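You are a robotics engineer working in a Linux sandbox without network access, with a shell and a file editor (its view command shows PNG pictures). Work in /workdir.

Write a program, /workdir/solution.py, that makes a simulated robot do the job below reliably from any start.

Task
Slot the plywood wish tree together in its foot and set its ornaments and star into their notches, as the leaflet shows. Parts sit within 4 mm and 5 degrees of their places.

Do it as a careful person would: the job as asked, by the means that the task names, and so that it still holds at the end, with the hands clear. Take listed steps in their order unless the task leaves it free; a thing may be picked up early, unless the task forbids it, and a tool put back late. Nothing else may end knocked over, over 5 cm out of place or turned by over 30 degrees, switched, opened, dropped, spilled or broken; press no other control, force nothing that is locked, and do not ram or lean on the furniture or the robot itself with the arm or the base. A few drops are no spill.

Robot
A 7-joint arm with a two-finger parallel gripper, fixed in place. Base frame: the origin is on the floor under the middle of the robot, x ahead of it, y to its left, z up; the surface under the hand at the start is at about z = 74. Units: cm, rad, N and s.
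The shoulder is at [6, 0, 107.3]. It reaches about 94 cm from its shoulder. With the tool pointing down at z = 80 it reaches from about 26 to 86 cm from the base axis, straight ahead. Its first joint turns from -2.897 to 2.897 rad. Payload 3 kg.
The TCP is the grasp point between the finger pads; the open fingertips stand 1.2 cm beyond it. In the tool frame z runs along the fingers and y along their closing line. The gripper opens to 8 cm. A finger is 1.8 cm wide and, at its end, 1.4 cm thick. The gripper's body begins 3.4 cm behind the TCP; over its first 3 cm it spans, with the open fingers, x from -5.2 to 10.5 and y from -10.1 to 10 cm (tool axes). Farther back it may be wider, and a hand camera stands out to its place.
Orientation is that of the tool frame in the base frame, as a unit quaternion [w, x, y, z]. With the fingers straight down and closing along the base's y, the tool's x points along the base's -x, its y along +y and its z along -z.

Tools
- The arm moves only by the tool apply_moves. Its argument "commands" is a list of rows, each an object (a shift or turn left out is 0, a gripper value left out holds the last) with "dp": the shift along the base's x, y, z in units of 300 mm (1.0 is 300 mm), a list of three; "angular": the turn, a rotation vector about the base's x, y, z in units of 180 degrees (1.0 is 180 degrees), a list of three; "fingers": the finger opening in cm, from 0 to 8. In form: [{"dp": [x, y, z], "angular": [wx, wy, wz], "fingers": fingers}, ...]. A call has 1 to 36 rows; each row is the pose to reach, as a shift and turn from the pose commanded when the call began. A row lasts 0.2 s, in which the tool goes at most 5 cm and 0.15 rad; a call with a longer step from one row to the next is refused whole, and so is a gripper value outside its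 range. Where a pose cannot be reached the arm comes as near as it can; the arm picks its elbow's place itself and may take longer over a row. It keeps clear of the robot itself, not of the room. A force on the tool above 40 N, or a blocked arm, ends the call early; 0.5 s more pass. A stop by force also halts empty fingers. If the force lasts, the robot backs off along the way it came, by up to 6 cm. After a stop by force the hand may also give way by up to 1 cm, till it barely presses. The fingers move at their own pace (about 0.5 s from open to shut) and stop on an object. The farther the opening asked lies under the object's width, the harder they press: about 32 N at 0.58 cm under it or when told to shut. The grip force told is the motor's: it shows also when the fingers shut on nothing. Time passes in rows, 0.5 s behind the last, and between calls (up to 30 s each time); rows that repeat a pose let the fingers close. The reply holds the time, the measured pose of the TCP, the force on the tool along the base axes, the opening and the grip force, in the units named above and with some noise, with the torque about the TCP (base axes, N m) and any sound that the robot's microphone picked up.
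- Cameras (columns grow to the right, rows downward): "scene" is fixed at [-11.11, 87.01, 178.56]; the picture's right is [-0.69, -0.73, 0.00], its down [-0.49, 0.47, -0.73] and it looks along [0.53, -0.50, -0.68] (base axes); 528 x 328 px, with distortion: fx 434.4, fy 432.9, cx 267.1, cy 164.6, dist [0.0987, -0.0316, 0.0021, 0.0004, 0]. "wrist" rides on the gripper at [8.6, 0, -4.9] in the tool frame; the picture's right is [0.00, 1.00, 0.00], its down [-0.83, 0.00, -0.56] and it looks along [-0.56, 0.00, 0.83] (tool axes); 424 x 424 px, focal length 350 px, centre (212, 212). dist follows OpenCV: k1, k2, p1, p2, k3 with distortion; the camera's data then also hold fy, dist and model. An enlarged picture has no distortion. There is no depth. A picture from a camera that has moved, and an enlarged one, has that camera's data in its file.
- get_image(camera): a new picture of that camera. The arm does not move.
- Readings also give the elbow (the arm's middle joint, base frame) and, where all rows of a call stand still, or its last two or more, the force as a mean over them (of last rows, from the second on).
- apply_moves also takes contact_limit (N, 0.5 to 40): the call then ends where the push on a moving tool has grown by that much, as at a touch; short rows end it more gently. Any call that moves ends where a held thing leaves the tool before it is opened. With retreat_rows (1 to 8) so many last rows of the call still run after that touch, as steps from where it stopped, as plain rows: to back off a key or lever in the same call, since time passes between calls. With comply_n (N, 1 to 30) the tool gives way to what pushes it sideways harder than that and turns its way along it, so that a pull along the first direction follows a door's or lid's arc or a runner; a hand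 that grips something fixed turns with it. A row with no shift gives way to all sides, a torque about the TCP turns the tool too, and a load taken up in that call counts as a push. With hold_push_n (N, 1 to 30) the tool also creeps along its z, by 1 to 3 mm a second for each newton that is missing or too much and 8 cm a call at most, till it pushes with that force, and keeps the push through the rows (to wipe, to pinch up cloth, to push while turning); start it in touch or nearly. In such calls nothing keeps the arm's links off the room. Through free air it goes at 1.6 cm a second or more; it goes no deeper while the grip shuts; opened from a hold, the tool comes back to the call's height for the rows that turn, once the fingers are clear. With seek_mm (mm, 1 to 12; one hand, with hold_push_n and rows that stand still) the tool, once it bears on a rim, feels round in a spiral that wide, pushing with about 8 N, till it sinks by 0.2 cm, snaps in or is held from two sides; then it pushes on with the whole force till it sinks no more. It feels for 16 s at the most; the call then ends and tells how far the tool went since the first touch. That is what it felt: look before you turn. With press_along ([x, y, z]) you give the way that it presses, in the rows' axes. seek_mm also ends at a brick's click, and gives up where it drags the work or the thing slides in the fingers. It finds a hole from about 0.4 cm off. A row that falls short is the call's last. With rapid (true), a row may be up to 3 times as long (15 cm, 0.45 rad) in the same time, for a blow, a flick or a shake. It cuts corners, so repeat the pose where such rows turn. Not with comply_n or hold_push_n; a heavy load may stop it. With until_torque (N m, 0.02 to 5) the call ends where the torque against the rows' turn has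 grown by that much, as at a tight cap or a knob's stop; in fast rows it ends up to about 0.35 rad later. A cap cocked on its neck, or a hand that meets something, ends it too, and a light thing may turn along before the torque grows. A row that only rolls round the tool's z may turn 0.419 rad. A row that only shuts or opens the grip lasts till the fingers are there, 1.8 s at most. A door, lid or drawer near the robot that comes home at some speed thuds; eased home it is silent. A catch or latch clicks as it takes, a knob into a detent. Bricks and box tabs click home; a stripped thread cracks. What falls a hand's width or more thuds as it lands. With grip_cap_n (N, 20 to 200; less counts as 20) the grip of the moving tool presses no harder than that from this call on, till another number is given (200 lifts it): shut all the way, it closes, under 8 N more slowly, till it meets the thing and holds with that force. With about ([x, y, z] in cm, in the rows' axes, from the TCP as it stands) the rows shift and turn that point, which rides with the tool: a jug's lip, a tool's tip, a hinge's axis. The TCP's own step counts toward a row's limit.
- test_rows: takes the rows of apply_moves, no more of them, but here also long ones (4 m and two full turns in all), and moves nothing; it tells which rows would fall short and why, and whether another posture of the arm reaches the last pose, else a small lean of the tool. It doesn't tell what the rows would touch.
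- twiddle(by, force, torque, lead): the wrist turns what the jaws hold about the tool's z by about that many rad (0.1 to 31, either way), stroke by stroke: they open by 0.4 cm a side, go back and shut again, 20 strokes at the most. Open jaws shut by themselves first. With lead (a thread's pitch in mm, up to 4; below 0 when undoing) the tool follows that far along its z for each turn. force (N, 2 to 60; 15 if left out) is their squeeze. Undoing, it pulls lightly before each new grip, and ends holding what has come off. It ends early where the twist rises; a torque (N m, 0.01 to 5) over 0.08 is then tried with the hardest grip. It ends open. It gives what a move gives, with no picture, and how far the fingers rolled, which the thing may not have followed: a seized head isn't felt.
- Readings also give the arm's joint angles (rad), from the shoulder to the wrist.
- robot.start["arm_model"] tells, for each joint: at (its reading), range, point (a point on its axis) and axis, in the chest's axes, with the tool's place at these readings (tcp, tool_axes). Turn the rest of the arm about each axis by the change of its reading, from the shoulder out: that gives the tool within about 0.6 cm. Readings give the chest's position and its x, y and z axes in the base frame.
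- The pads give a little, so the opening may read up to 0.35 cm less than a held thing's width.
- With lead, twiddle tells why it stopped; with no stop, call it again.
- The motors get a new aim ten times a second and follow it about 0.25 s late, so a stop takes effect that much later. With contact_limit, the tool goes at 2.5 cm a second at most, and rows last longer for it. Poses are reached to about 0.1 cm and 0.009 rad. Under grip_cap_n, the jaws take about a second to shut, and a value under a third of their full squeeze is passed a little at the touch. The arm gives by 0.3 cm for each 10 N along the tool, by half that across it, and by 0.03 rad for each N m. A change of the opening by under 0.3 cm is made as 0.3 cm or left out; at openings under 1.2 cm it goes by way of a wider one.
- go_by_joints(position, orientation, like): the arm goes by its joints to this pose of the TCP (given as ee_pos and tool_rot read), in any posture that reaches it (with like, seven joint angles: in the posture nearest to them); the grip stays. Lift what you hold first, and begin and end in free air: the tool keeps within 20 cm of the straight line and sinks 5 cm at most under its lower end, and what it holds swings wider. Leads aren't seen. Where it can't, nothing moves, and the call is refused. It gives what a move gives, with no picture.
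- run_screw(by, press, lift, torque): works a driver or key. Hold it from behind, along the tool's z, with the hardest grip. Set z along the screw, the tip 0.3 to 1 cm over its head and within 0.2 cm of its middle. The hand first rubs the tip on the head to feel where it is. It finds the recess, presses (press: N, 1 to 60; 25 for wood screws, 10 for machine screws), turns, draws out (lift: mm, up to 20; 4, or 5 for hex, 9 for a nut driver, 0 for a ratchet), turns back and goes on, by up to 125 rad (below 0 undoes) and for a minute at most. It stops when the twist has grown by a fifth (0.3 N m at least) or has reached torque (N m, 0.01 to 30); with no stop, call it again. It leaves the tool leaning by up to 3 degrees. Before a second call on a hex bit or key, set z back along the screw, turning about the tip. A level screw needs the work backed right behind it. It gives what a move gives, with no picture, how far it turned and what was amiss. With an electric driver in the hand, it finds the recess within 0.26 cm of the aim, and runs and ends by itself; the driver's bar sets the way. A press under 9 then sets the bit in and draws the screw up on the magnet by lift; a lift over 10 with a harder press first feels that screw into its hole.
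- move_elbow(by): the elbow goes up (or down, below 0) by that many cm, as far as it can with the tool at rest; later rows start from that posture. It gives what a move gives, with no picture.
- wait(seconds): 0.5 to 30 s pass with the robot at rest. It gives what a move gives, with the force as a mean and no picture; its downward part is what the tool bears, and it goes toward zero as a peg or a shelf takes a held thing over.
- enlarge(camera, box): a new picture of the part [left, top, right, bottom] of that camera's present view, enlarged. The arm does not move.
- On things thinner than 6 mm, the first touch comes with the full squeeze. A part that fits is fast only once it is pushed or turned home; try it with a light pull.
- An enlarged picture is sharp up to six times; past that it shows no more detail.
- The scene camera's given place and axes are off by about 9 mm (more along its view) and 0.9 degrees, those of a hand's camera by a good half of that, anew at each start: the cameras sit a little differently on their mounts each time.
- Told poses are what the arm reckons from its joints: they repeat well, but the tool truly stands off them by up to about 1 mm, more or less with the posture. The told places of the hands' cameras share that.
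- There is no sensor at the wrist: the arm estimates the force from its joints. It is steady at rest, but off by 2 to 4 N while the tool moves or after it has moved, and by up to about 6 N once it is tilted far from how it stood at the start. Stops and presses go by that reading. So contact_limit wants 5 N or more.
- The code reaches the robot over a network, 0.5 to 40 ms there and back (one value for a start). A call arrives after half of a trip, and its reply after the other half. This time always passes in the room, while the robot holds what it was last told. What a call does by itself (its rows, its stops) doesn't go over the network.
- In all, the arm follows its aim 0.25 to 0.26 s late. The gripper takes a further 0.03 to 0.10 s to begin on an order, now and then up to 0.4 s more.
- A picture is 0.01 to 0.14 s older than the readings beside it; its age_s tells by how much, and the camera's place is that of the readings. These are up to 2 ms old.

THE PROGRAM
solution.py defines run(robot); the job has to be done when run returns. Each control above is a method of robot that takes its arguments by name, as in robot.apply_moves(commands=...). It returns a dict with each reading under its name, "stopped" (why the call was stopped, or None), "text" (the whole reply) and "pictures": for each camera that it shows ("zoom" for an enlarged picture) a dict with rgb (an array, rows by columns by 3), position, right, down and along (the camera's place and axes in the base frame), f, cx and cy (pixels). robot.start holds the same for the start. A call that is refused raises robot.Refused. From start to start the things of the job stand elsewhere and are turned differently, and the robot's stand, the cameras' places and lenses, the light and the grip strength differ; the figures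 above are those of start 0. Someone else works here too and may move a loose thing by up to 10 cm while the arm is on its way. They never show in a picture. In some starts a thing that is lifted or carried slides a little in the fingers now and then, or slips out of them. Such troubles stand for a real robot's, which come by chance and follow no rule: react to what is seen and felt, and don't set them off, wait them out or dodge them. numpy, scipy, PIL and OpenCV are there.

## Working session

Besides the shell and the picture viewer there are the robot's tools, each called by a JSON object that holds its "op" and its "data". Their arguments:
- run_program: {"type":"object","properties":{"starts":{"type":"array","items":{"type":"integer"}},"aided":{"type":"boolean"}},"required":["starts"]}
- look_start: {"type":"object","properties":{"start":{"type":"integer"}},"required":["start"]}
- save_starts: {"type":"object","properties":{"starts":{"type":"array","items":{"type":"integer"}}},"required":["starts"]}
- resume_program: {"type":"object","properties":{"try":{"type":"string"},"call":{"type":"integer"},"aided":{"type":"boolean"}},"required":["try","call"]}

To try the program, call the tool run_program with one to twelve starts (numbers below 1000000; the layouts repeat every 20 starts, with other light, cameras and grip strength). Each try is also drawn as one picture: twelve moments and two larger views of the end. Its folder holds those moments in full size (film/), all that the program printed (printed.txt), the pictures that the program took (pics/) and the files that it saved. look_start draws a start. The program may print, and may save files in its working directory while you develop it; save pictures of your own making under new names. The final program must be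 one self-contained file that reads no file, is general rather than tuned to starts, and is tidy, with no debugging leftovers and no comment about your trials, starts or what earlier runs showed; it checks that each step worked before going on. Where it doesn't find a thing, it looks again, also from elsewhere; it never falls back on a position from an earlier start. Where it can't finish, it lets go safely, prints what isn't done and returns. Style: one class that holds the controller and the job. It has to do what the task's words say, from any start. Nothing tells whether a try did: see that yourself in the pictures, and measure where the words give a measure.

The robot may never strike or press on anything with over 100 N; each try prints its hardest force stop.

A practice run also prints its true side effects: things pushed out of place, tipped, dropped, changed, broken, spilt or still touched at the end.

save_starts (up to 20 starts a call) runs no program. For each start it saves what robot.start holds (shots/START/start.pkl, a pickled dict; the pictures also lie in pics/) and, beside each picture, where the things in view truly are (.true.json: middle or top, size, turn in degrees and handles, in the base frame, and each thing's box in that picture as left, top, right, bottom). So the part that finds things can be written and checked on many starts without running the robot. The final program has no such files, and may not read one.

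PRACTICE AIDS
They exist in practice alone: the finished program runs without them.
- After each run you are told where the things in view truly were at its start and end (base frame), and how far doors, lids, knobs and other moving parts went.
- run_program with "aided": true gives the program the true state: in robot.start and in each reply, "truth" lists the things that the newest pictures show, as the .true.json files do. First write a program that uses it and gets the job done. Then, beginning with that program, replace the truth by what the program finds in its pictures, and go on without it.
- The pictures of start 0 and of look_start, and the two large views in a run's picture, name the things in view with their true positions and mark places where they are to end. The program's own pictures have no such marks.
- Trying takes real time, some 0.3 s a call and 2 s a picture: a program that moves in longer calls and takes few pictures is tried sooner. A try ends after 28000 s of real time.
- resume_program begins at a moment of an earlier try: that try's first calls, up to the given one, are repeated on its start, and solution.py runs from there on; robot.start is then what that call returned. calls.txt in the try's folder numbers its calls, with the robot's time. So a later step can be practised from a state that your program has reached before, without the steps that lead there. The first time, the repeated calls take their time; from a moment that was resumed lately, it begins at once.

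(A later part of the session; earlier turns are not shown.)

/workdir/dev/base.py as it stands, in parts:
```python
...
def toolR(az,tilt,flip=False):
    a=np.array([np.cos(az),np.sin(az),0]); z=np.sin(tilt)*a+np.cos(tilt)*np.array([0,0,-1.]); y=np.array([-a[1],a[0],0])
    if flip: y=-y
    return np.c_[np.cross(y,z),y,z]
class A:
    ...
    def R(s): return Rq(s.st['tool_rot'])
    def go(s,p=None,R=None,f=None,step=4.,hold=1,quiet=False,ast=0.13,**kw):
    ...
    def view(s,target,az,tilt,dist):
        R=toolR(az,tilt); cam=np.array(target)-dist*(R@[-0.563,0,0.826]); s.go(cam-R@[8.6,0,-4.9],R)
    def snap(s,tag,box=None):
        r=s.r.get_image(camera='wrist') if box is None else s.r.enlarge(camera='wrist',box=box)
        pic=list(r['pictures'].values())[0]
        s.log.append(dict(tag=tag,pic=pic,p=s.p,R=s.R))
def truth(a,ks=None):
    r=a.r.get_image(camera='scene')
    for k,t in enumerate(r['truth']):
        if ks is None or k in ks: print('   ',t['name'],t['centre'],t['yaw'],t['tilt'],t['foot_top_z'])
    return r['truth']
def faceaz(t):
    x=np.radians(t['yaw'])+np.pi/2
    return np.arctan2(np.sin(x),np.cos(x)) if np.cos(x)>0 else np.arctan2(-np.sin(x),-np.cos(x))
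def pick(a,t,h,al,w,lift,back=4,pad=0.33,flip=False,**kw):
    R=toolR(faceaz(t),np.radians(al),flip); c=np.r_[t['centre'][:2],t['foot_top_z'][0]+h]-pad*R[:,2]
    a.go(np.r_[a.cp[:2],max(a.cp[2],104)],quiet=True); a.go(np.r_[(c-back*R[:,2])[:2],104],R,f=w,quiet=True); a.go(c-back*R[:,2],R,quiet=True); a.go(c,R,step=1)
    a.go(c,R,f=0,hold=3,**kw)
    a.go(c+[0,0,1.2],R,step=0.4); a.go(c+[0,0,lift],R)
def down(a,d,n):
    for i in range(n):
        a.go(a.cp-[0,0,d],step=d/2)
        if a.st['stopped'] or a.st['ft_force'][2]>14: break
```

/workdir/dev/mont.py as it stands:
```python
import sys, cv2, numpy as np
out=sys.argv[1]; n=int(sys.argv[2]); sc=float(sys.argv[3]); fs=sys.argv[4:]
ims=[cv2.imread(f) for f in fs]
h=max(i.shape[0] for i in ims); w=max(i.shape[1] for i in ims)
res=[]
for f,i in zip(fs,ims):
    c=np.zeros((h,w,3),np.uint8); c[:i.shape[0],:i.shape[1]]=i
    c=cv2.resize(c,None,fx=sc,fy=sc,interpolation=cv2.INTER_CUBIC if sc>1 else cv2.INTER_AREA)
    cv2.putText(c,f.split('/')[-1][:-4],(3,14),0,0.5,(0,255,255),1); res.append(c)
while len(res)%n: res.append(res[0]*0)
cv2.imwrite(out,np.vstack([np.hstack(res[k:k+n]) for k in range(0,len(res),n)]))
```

```bash
cd /workdir; cp dev/base.py solution.py; cat >> solution.py <<'EOF'
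def run(robot):
    import sys, io
    out=sys.stdout; sys.stdout=open('verbose.txt','w')
    a=A(robot); T=robot.start['truth']
    def zoom(tag,pt,h):
        c=a.p+a.R@[8.6,0,-4.9]; M=a.R@np.array([[0,1,0],[-.826,0,-.563],[-.563,0,.826]]).T
        q=(np.array(pt)-c)@M; uv=212+349.5*q[:2]/q[2]; h=min(349.5*h/q[2],211); uv=np.clip(uv,h,424-h)
        a.snap(tag,[float(x) for x in (uv[0]-h,uv[1]-h,uv[0]+h,uv[1]+h)])
    F=np.r_[T[0]['centre'][:2],76.6]
    a.go(a.cp+[0,0,8])
    for az,tilt,d in ((0.2,0,38),(-0.9,-10,36),(1.3,-10,36),(0.2,-25,32),(0.2,20,42),(1.9,-20,36)):
        a.view(F,az,np.radians(tilt),d); zoom('foot',F,11)
    a.view(F,0.2,np.radians(-30),28); zoom('slot',F,4.5); zoom('slot',F+[3,-2,0],2.3)
    a.go(a.cp+[-15,0,8],toolR(0.2,0))
    for k,h,al,w,pad in ((9,2.2,30,4.2,0.33),(8,4.1,15,2.2,1.2),(6,2.7,30,3.9,0.33),(7,3.4,0,7,0.33),(3,2.2,30,5.5,0.33),(4,4.05,15,2,1.2)):
        t=T[k]; print('---',t['name'])
        pick(a,t,h,al,w,4,pad=pad); b=np.r_[t['centre'][:2],74.7+4]
        zoom('h%d'%k,b+[0,0,2],3.2); zoom('h%d'%k,b+[0,0,0.7],1.5); truth(a,[k])
        a.go(a.cp-[0,0,2.8]); down(a,0.4,3); a.go(f=w); a.go(a.cp-4*a.cR[:,2]); truth(a,[k])
    for k,h,al,w in ((1,13.95,15,8),(2,19.2,0,4)):
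        t=T[k]; c=np.array(t['centre']); A0=faceaz(t); u=np.array([-np.sin(A0),np.cos(A0),0])
        a.go(np.r_[a.cp[:2],108]); 
        for daz in (-0.5,0.4):
            a.view(c,A0+daz,np.radians(15),34); zoom('s%d'%k,c,13)
        pick(a,t,h,al,w,4); b=np.r_[t['centre'][:2],74.8+4]
        a.snap('h%d'%k); zoom('h%d'%k,b+[0,0,1],5); truth(a,[k])
        a.go(a.cp-[0,0,2]); down(a,0.4,5); a.go(f=w); a.go(a.cp-4*a.cR[:,2]); truth(a,[k])
    pickle.dump(a.log,open('log.pkl','wb')); sys.stdout.close(); sys.stdout=out
EOF
```

```text
(no output)
```

{"op": "run_program", "data": {"starts": [5], "aided": true}}

```text
start 5: the program ran to its end; ended at 180 s after 161 calls; force stops 1, the hardest at 44 N; side effects: none; picture: runs/011_start5/film.png
truly, at the start (base frame, cm): tree foot middle [71.7, 12.2, 75.3], turned 150.0 degrees; light green tree panel middle [72.1, 40.8, 83.1], turned -101.0 degrees; dark green tree panel middle [69.9, -17.5, 84.9], turned -124.0 degrees; ball ornament middle [51.1, 36.5, 76.9], turned -97.0 degrees; bell ornament middle [50.3, 29.9, 76.9], turned -97.0 degrees; parcel ornament middle [49.4, 23.4, 76.9], turned -97.0 degrees; parcel ornament middle [51.5, 11.8, 76.9], turned -88.0 degrees; star ornament middle [51.7, 5.2, 77.4], turned -88.0 degrees; ball ornament middle [51.9, -1.4, 76.9], turned -88.0 degrees; bell ornament middle [52.2, -8.0, 76.9], turned -88.0 degrees; ornament holder middle [51.8, 1.9, 74.8], turned -88.0 degrees; panel holder middle [69.9, -17.5, 75.2], turned -124.0 degrees
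truly, at the end (base frame, cm): tree foot middle [71.7, 12.2, 75.3], turned 150.0 degrees; light green tree panel middle [72.1, 40.8, 83.1], turned -101.0 degrees; dark green tree panel middle [69.9, -17.5, 84.9], turned -124.0 degrees; ball ornament middle [51.1, 36.4, 76.9], turned -98.0 degrees; bell ornament middle [50.3, 29.8, 76.9], turned -98.0 degrees; parcel ornament middle [49.4, 23.4, 76.9], turned -98.0 degrees; parcel ornament middle [52.1, 11.5, 76.9], turned -85.0 degrees; star ornament middle [55.7, 5.4, 75.5], turned -85.0 degrees; ball ornament middle [53.0, -1.5, 76.9], turned -86.0 degrees; bell ornament middle [53.5, -8.1, 76.9], turned -86.0 degrees; panel holder middle [69.9, -17.4, 75.2], turned -124.0 degrees; ornament holder middle [52.8, 1.7, 74.8], turned -86.0 degrees
```

```bash
cd /workdir; awk '/^---/{n=0;print;next} /^    /{print;next} {n++; if(n==2||n==4||n==8) print substr($0,24,110)}' runs/011_start5/verbose.txt | head -60; f=(runs/011_start5/pics/*zoom.png);  python3 dev/mont.py dev/m.png 4 0.9 ${f[@]:6:14} ${f[22]} ${f[25]}
```

```text
9] err [-0.03  0.03 -0.03] [ 0.002  0.004 -0.004] [0.9, -1.1, 0.7] 7.99 0.2 
8] err [ 0.02 -0.02  0.01] [-0.001  0.003 -0.002] [0.4, -1.7, -0.2] 7.99 0.1 
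err [-0.5  -0.59  1.35] [ 0.032 -0.019  0.303] [0.3, -0.6, -1.1] 7.99 0.0 
--- bell ornament
err [-0.49 -0.57  1.4 ] [-0.247 -0.035  0.174] [1.3, -1.5, -1.4] 0.0 24.4 
err [-0.55 -0.58  1.37] [-0.247 -0.035  0.174] [1.8, -0.7, -0.6] 0.0 24.7 
    bell ornament [53.5, -8.2, 76.9] -86.0 0 [74.7, 79.2]
err [-0.47 -0.56  1.36] [-0.248 -0.035  0.171] [2.3, -2.4, 0.4] 0.0 24.0 
    bell ornament [53.5, -8.2, 76.9] -86.0 0 [74.7, 79.2]
--- ball ornament
err [-0.53 -0.55  1.37] [-0.193 -0.032  0.236] [0.7, -0.7, 0.1] 0.0 24.5 
err [-0.48 -0.54  1.41] [-0.193 -0.032  0.236] [0.5, 0.4, -1.2] 0.0 23.9 
    ball ornament [53.0, -1.6, 76.9] -86.0 0 [74.7, 79.2]
err [-0.52 -0.61  1.44] [-0.193 -0.032  0.236] [-0.5, 0.3, -0.4] 0.0 24.3 
    ball ornament [53.0, -1.6, 76.9] -86.0 0 [74.7, 79.2]
--- parcel ornament
err [-0.45 -0.7   1.62] [-0.252 -0.037  0.172] [1.0, -1.7, 5.3] 2.27 31.5 
err [-0.02  0.03 -0.04] [-0.    -0.    -0.004] [0.1, -2.6, 0.7] 0.0 24.5 
    parcel ornament [52.2, 11.6, 76.9] -86.0 0 [74.7, 79.1]
err [-0.03 -0.07 -0.17] [-0.     0.004  0.   ] [0.5, -1.7, -2.0] 3.91 0.1  stops so far: 1, the hardest at 44 
    parcel ornament [52.2, 11.5, 76.9] -86.0 0 [74.7, 79.1]
--- star ornament
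err [ 0.13 -0.13  0.53] [ 0.02  -0.004  0.005] [-3.1, -5.8, 17.1] 5.74 30.8  stops so far: 1, the hardest at 4
err [ 0.01 -0.06 -0.13] [-0.002  0.004  0.001] [0.3, -1.7, 0.7] 5.74 30.9  stops so far: 1, the hardest at 44 
    star ornament [52.6, 5.2, 80.8] -86.0 1 [78.0, 83.5]
err [ 0.4  -0.03  0.74] [ 0.    -0.012  0.001] [1.9, -0.5, 1.4] 7.04 0.0  stops so far: 1, the hardest at 44 N
    star ornament [55.7, 5.4, 75.5] -85.0 117 [74.0, 77.0]
--- ball ornament
err [ 0.05 -0.12 -0.1 ] [-0.001  0.005 -0.003] [0.2, -0.3, -0.5] 4.09 31.2  stops so far: 1, the hardest at 44
err [ 0.01 -0.09 -0.13] [-0.001  0.005 -0.003] [0.4, -1.0, -1.9] 4.09 30.8  stops so far: 1, the hardest at 44
    ball ornament [51.1, 36.4, 81.0] -97.0 2 [78.7, 83.3]
err [-0.03 -0.07 -0.11] [ 0.     0.005 -0.002] [1.2, -1.0, 2.0] 4.07 31.4  stops so far: 1, the hardest at 44 
    ball ornament [51.1, 36.4, 76.9] -97.0 0 [74.7, 79.2]
--- bell ornament
err [-0.02 -0.11 -0.07] [-0.002  0.005 -0.001] [0.6, -0.9, 0.4] 0.68 30.3  stops so far: 1, the hardest at 44 
err [ 0.01 -0.09 -0.13] [-0.002  0.005 -0.001] [1.6, -1.3, -0.9] 0.68 31.0  stops so far: 1, the hardest at 44
    bell ornament [50.3, 29.8, 80.9] -98.0 0 [78.6, 83.2]
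err [ 0.03 -0.11 -0.07] [-0.002  0.005 -0.001] [0.1, -0.3, 1.1] 0.68 31.0  stops so far: 1, the hardest at 44 
    bell ornament [50.3, 29.8, 76.9] -98.0 0 [74.7, 79.2]
    light green tree panel [72.1, 40.7, 87.1] -101.0 0 [78.8, 95.4]
    light green tree panel [72.1, 40.8, 83.1] -101.0 0 [74.8, 91.4]
    dark green tree panel [69.9, -17.5, 89.0] -124.0 0 [78.8, 99.2]
    dark green tree panel [69.9, -17.5, 84.9] -124.0 0 [74.8, 95.1]
```

View /workdir/dev/m.png

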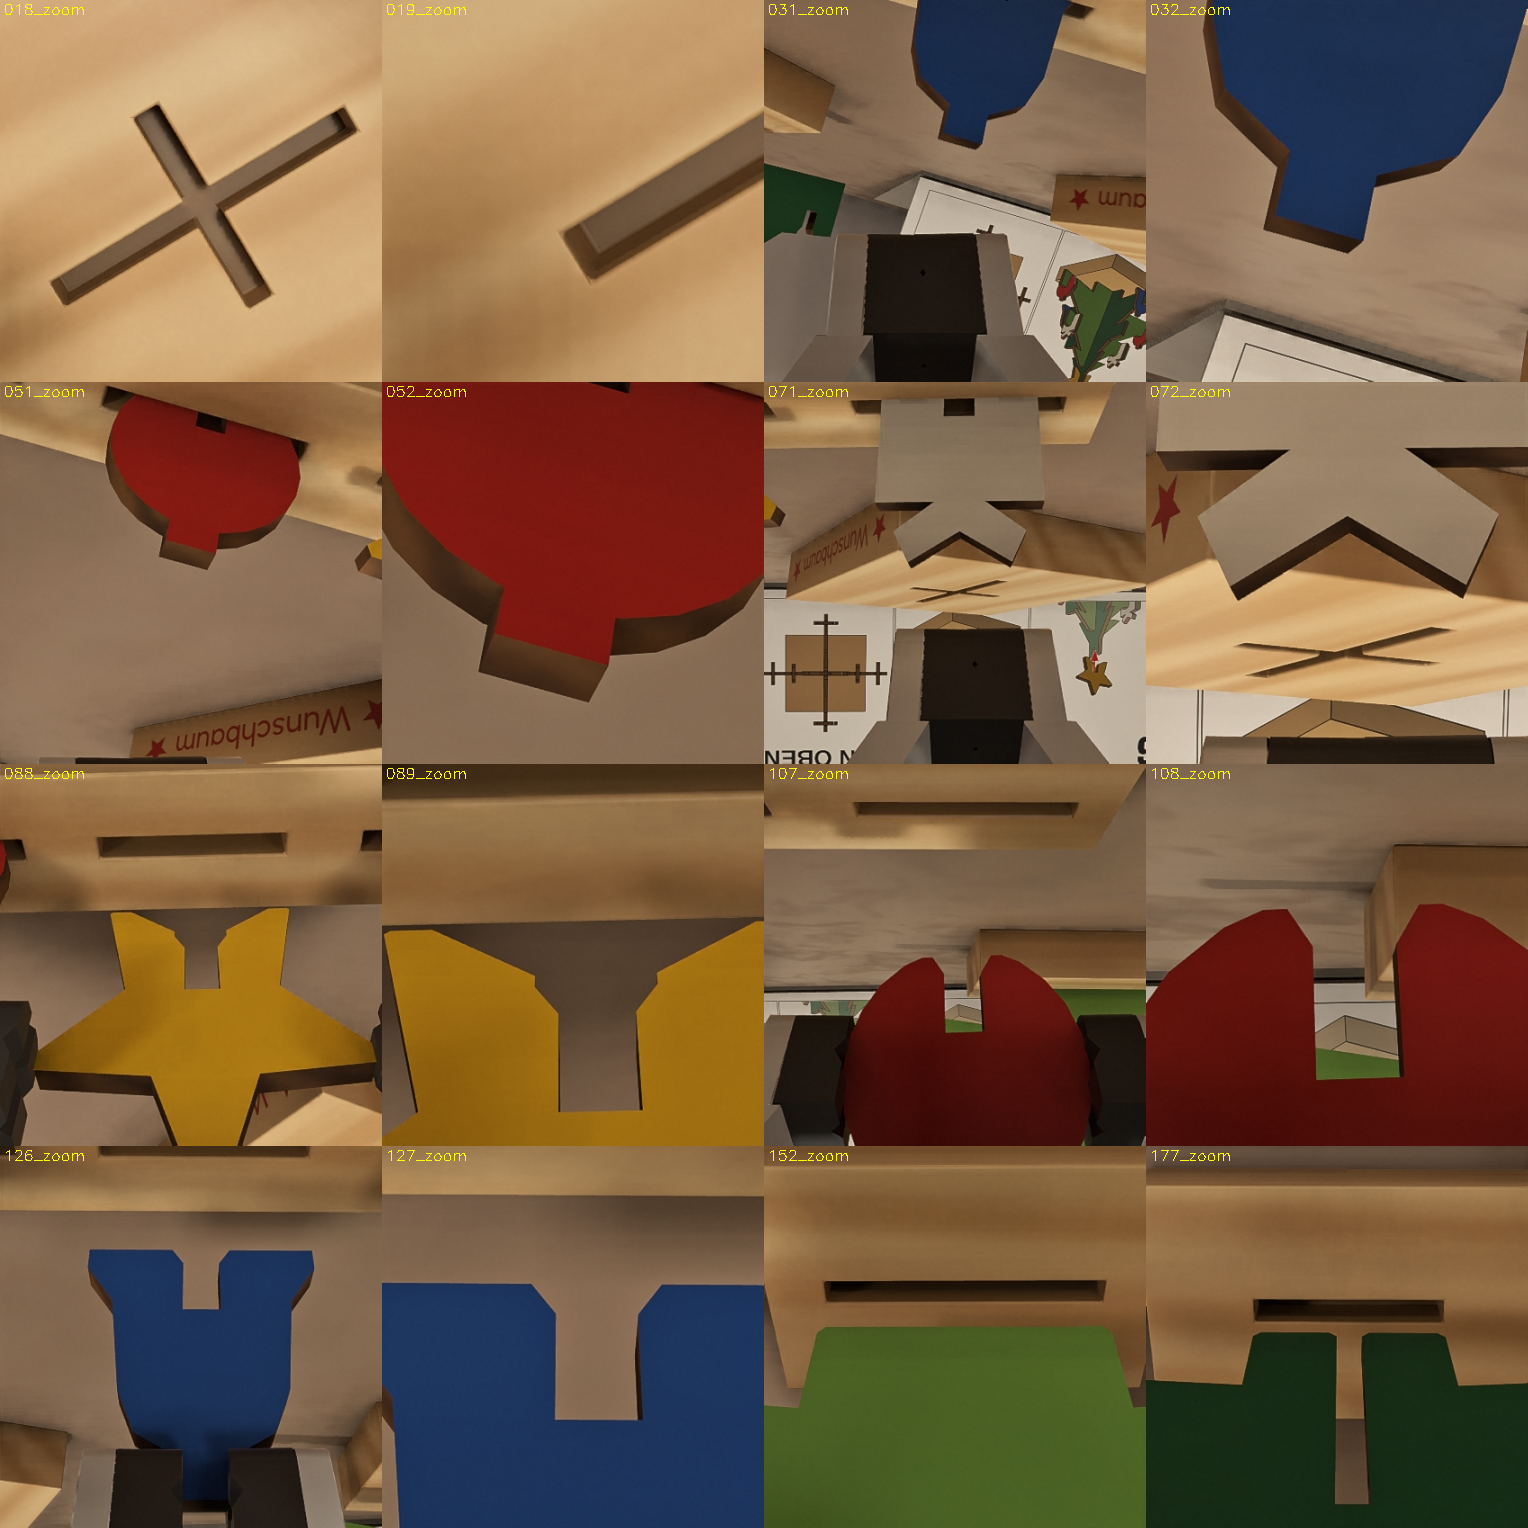

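```bash
cd /workdir; ls; ls dev runs; cat dev/base.py; cat dev/mont.py; cat dev/rect.py; cat shots/0/pics/000_scene.true.json | head -c 5000
```

```text
dev
pics
runs
shots
solution.py
start0
dev:
base.py
explore1.py
hand.py
m.png
m2.png
mont.py
r_o3.png
r_o4.png
r_o5.png
r_o7.png
r_p1.png
r_p2.png
reach.py
rect.py
sheet0.png
sheet1.png
wsheet.png

runs:
002_start1
003_start2
004_start2
005_start0
006_start11
007_start0
008_start0
009_start0
010_start0
010_start16
010_start2
010_start3
010_start5
011_start5
import numpy as np, cv2, pickle
from scipy.spatial.transform import Rotation as Rot
def Rq(q): return Rot.from_quat([q[1],q[2],q[3],q[0]]).as_matrix()
def Rz(a): return Rot.from_rotvec([0,0,a]).as_matrix()
def toolR(az,tilt,flip=False):
    a=np.array([np.cos(az),np.sin(az),0]); z=np.sin(tilt)*a+np.cos(tilt)*np.array([0,0,-1.]); y=np.array([-a[1],a[0],0])
    if flip: y=-y
    return np.c_[np.cross(y,z),y,z]
class A:
    def __init__(s,robot): s.r=robot; s.st=robot.start; s.log=[]; s.cp=s.p; s.cR=s.R
    @property
    def p(s): return np.array(s.st['ee_pos'])
    @property
    def R(s): return Rq(s.st['tool_rot'])
    def go(s,p=None,R=None,f=None,step=4.,hold=1,quiet=False,ast=0.13,**kw):
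        R=s.cR if R is None else R; p=s.cp if p is None else np.array(p)
        d=p-s.cp; w=Rot.from_matrix(R@s.cR.T).as_rotvec()
        n=int(max(1,np.ceil(np.linalg.norm(d)/step),np.ceil(np.linalg.norm(w)/ast)))
        rows=[dict(dp=list(d*k/n/30),angular=list(w*k/n/np.pi)) for k in range(1,n+1)]
        if f is not None:
            for r in rows: r['fingers']=f
        s.st=s.r.apply_moves(commands=rows+[rows[-1]]*hold,**kw)
        s.cp,s.cR=(s.p,s.R) if s.st['stopped'] else (p,R)
        if not quiet or s.st['stopped']: print('go',np.round(p,2),'err',np.round(s.p-p,2),np.round(Rot.from_matrix(s.R@R.T).as_rotvec(),3),s.st['ft_force'],s.st['width'],s.st['grasp_force'],s.st['text'].split('chest axes')[1].split(']]')[1].replace('\n',' '))
    def view(s,target,az,tilt,dist):
        R=toolR(az,tilt); cam=np.array(target)-dist*(R@[-0.563,0,0.826]); s.go(cam-R@[8.6,0,-4.9],R)
    def snap(s,tag,box=None):
        r=s.r.get_image(camera='wrist') if box is None else s.r.enlarge(camera='wrist',box=box)
        pic=list(r['pictures'].values())[0]
        s.log.append(dict(tag=tag,pic=pic,p=s.p,R=s.R))
def truth(a,ks=None):
    r=a.r.get_image(camera='scene')
    for k,t in enumerate(r['truth']):
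        if ks is None or k in ks: print('   ',t['name'],t['centre'],t['yaw'],t['tilt'],t['foot_top_z'])
    return r['truth']
def faceaz(t):
    x=np.radians(t['yaw'])+np.pi/2
    return np.arctan2(np.sin(x),np.cos(x)) if np.cos(x)>0 else np.arctan2(-np.sin(x),-np.cos(x))
def pick(a,t,h,al,w,lift,back=4,pad=0.33,flip=False,**kw):
    R=toolR(faceaz(t),np.radians(al),flip); c=np.r_[t['centre'][:2],t['foot_top_z'][0]+h]-pad*R[:,2]
    a.go(np.r_[a.cp[:2],max(a.cp[2],104)],quiet=True); a.go(np.r_[(c-back*R[:,2])[:2],104],R,f=w,quiet=True); a.go(c-back*R[:,2],R,quiet=True); a.go(c,R,step=1)
    a.go(c,R,f=0,hold=3,**kw)
    a.go(c+[0,0,1.2],R,step=0.4); a.go(c+[0,0,lift],R)
def down(a,d,n):
    for i in range(n):
        a.go(a.cp-[0,0,d],step=d/2)
        if a.st['stopped'] or a.st['ft_force'][2]>14: break
import sys, cv2, numpy as np
out=sys.argv[1]; n=int(sys.argv[2]); sc=float(sys.argv[3]); fs=sys.argv[4:]
ims=[cv2.imread(f) for f in fs]
h=max(i.shape[0] for i in ims); w=max(i.shape[1] for i in ims)
res=[]
for f,i in zip(fs,ims):
    c=np.zeros((h,w,3),np.uint8); c[:i.shape[0],:i.shape[1]]=i
    c=cv2.resize(c,None,fx=sc,fy=sc,interpolation=cv2.INTER_CUBIC if sc>1 else cv2.INTER_AREA)
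    cv2.putText(c,f.split('/')[-1][:-4],(3,14),0,0.5,(0,255,255),1); res.append(c)
while len(res)%n: res.append(res[0]*0)
cv2.imwrite(out,np.vstack([np.hstack(res[k:k+n]) for k in range(0,len(res),n)]))
import pickle, numpy as np, cv2, json
L=pickle.load(open('runs/005_start0/log.pkl','rb'))
T=json.load(open('shots/0/pics/000_scene.true.json'))['things']
def rect(pic,o,u,v,ur,vr,s):
    U,V=np.meshgrid(np.arange(ur[0],ur[1],1/s),np.arange(vr[1],vr[0],-1/s))
    P=o+U[...,None]*u+V[...,None]*v-pic['position']
    z=P@pic['along']; x=pic['cx']+pic['f']*(P@pic['right'])/z; y=pic['cy']+pic['f']*(P@pic['down'])/z
    im=cv2.remap(pic['rgb'],x.astype('f4'),y.astype('f4'),cv2.INTER_CUBIC)
    return im,(x>1)&(x<422)&(y>1)&(y<422)
for e in L[:3]:
    p=e['pic']; print(p['f'],p['cx'],p['cy'],e['R'].T@(p['position']-e['p']), np.round(e['R'].T@np.c_[p['right'],p['down'],p['along']],4).tolist())
for k,tag in ((2,'p2'),(1,'p1'),(3,'o3'),(4,'o4'),(5,'o5'),(7,'o7')):
    t=T[k]; a=np.radians(t['yaw']); u=np.array([np.cos(a),np.sin(a),0]); n=np.array([u[1],-u[0],0]); n=n if n[0]<0 else -n
    o=np.r_[t['centre'][:2],t['foot_top_z'][0]]+0.3*n
    ur,vr,s=((-12,12),(-1,22),40) if tag[0]=='p' else ((-4,4),(-1,7),60)
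    acc=None
    for e in L:
        if e['tag']==tag:
            im,m=rect(e['pic'],o,u,np.array([0,0,1.]),ur,vr,s)
            if acc is None: acc=im
            else: acc[m]=im[m]
    f=acc.astype(float); r,g,b=f[...,0],f[...,1],f[...,2]
    m={'p':g-r>8,'3':r-g>85,'4':b-r>10,'5':(b>0.68*r)&(r>135),'7':(r-b>130)&(b<50)}[tag[0] if tag[0]=='p' else tag[1]]
    c=max(cv2.findContours(m.astype('u1'),cv2.RETR_EXTERNAL,cv2.CHAIN_APPROX_NONE)[0],key=cv2.contourArea)
    c=cv2.approxPolyDP(c,2.0 if tag[0]=='p' else 1.5,True)[:,0]
    print(tag,np.round(np.c_[c[:,0]/s+ur[0],vr[1]-c[:,1]/s],2).tolist())
    cv2.imwrite(f'dev/r_{tag}.png',acc[...,::-1])
{"time_s": 0.0, "things": [{"name": "tree foot", "centre": [67.9, 20.8, 75.3], "size": [14.0, 14.0, 2.6], "yaw": -4.0, "tilt": 0, "foot_top_z": [74.0, 76.6], "box": [225, 159, 283, 206]}, {"name": "light green tree panel", "centre": [62.6, 51.1, 83.1], "size": [21.6, 0.6, 16.6], "yaw": -70.0, "tilt": 0, "foot_top_z": [74.8, 91.4], "box": [162, 199, 209, 264]}, {"name": "dark green tree panel", "centre": [64.0, -5.6, 84.9], "size": [21.6, 0.6, 20.3], "yaw": -69.0, "tilt": 0, "foot_top_z": [74.8, 95.1], "box": [304, 105, 329, 166]}, {"name": "ball ornament", "centre": [39.8, 40.1, 76.9], "size": [4.2, 0.6, 4.5], "yaw": -52.0, "tilt": 0, "foot_top_z": [74.7, 79.2], "box": [265, 257, 270, 272]}, {"name": "bell ornament", "centre": [43.9, 34.9, 76.9], "size": [4.2, 0.6, 4.5], "yaw": -52.0, "tilt": 0, "foot_top_z": [74.7, 79.2], "box": [270, 238, 274, 254]}, {"name": "parcel ornament", "centre": [48.0, 29.7, 76.9], "size": [3.4, 0.6, 4.4], "yaw": -52.0, "tilt": 0, "foot_top_z": [74.7, 79.1], "box": [274, 219, 277, 236]}, {"name": "parcel ornament", "centre": [52.8, 17.6, 76.9], "size": [3.4, 0.6, 4.4], "yaw": -95.0, "tilt": 0, "foot_top_z":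 [74.7, 79.1], "box": [287, 191, 297, 204]}, {"name": "star ornament", "centre": [52.2, 11.0, 77.4], "size": [5.9, 0.6, 5.5], "yaw": -95.0, "tilt": 0, "foot_top_z": [74.7, 80.2], "box": [301, 181, 316, 195]}, {"name": "ball ornament", "centre": [51.6, 4.5, 76.9], "size": [4.2, 0.6, 4.5], "yaw": -95.0, "tilt": 0, "foot_top_z": [74.7, 79.2], "box": [318, 174, 329, 186]}, {"name": "bell ornament", "centre": [50.9, -2.1, 76.9], "size": [4.2, 0.6, 4.5], "yaw": -95.0, "tilt": 0, "foot_top_z": [74.7, 79.2], "box": [333, 166, 342, 178]}, {"name": "ornament holder", "centre": [51.9, 7.7, 74.8], "size": [26.4, 4.5, 1.6], "yaw": -95.0, "tilt": 0, "foot_top_z": [74.0, 75.6], "box": [280, 168, 349, 212]}, {"name": "panel holder", "centre": [64.0, -5.6, 75.2], "size": [12.0, 7.0, 2.4], "yaw": -69.0, "tilt": 0, "foot_top_z": [74.0, 76.4], "box": [300, 140, 331, 168]}]}
```

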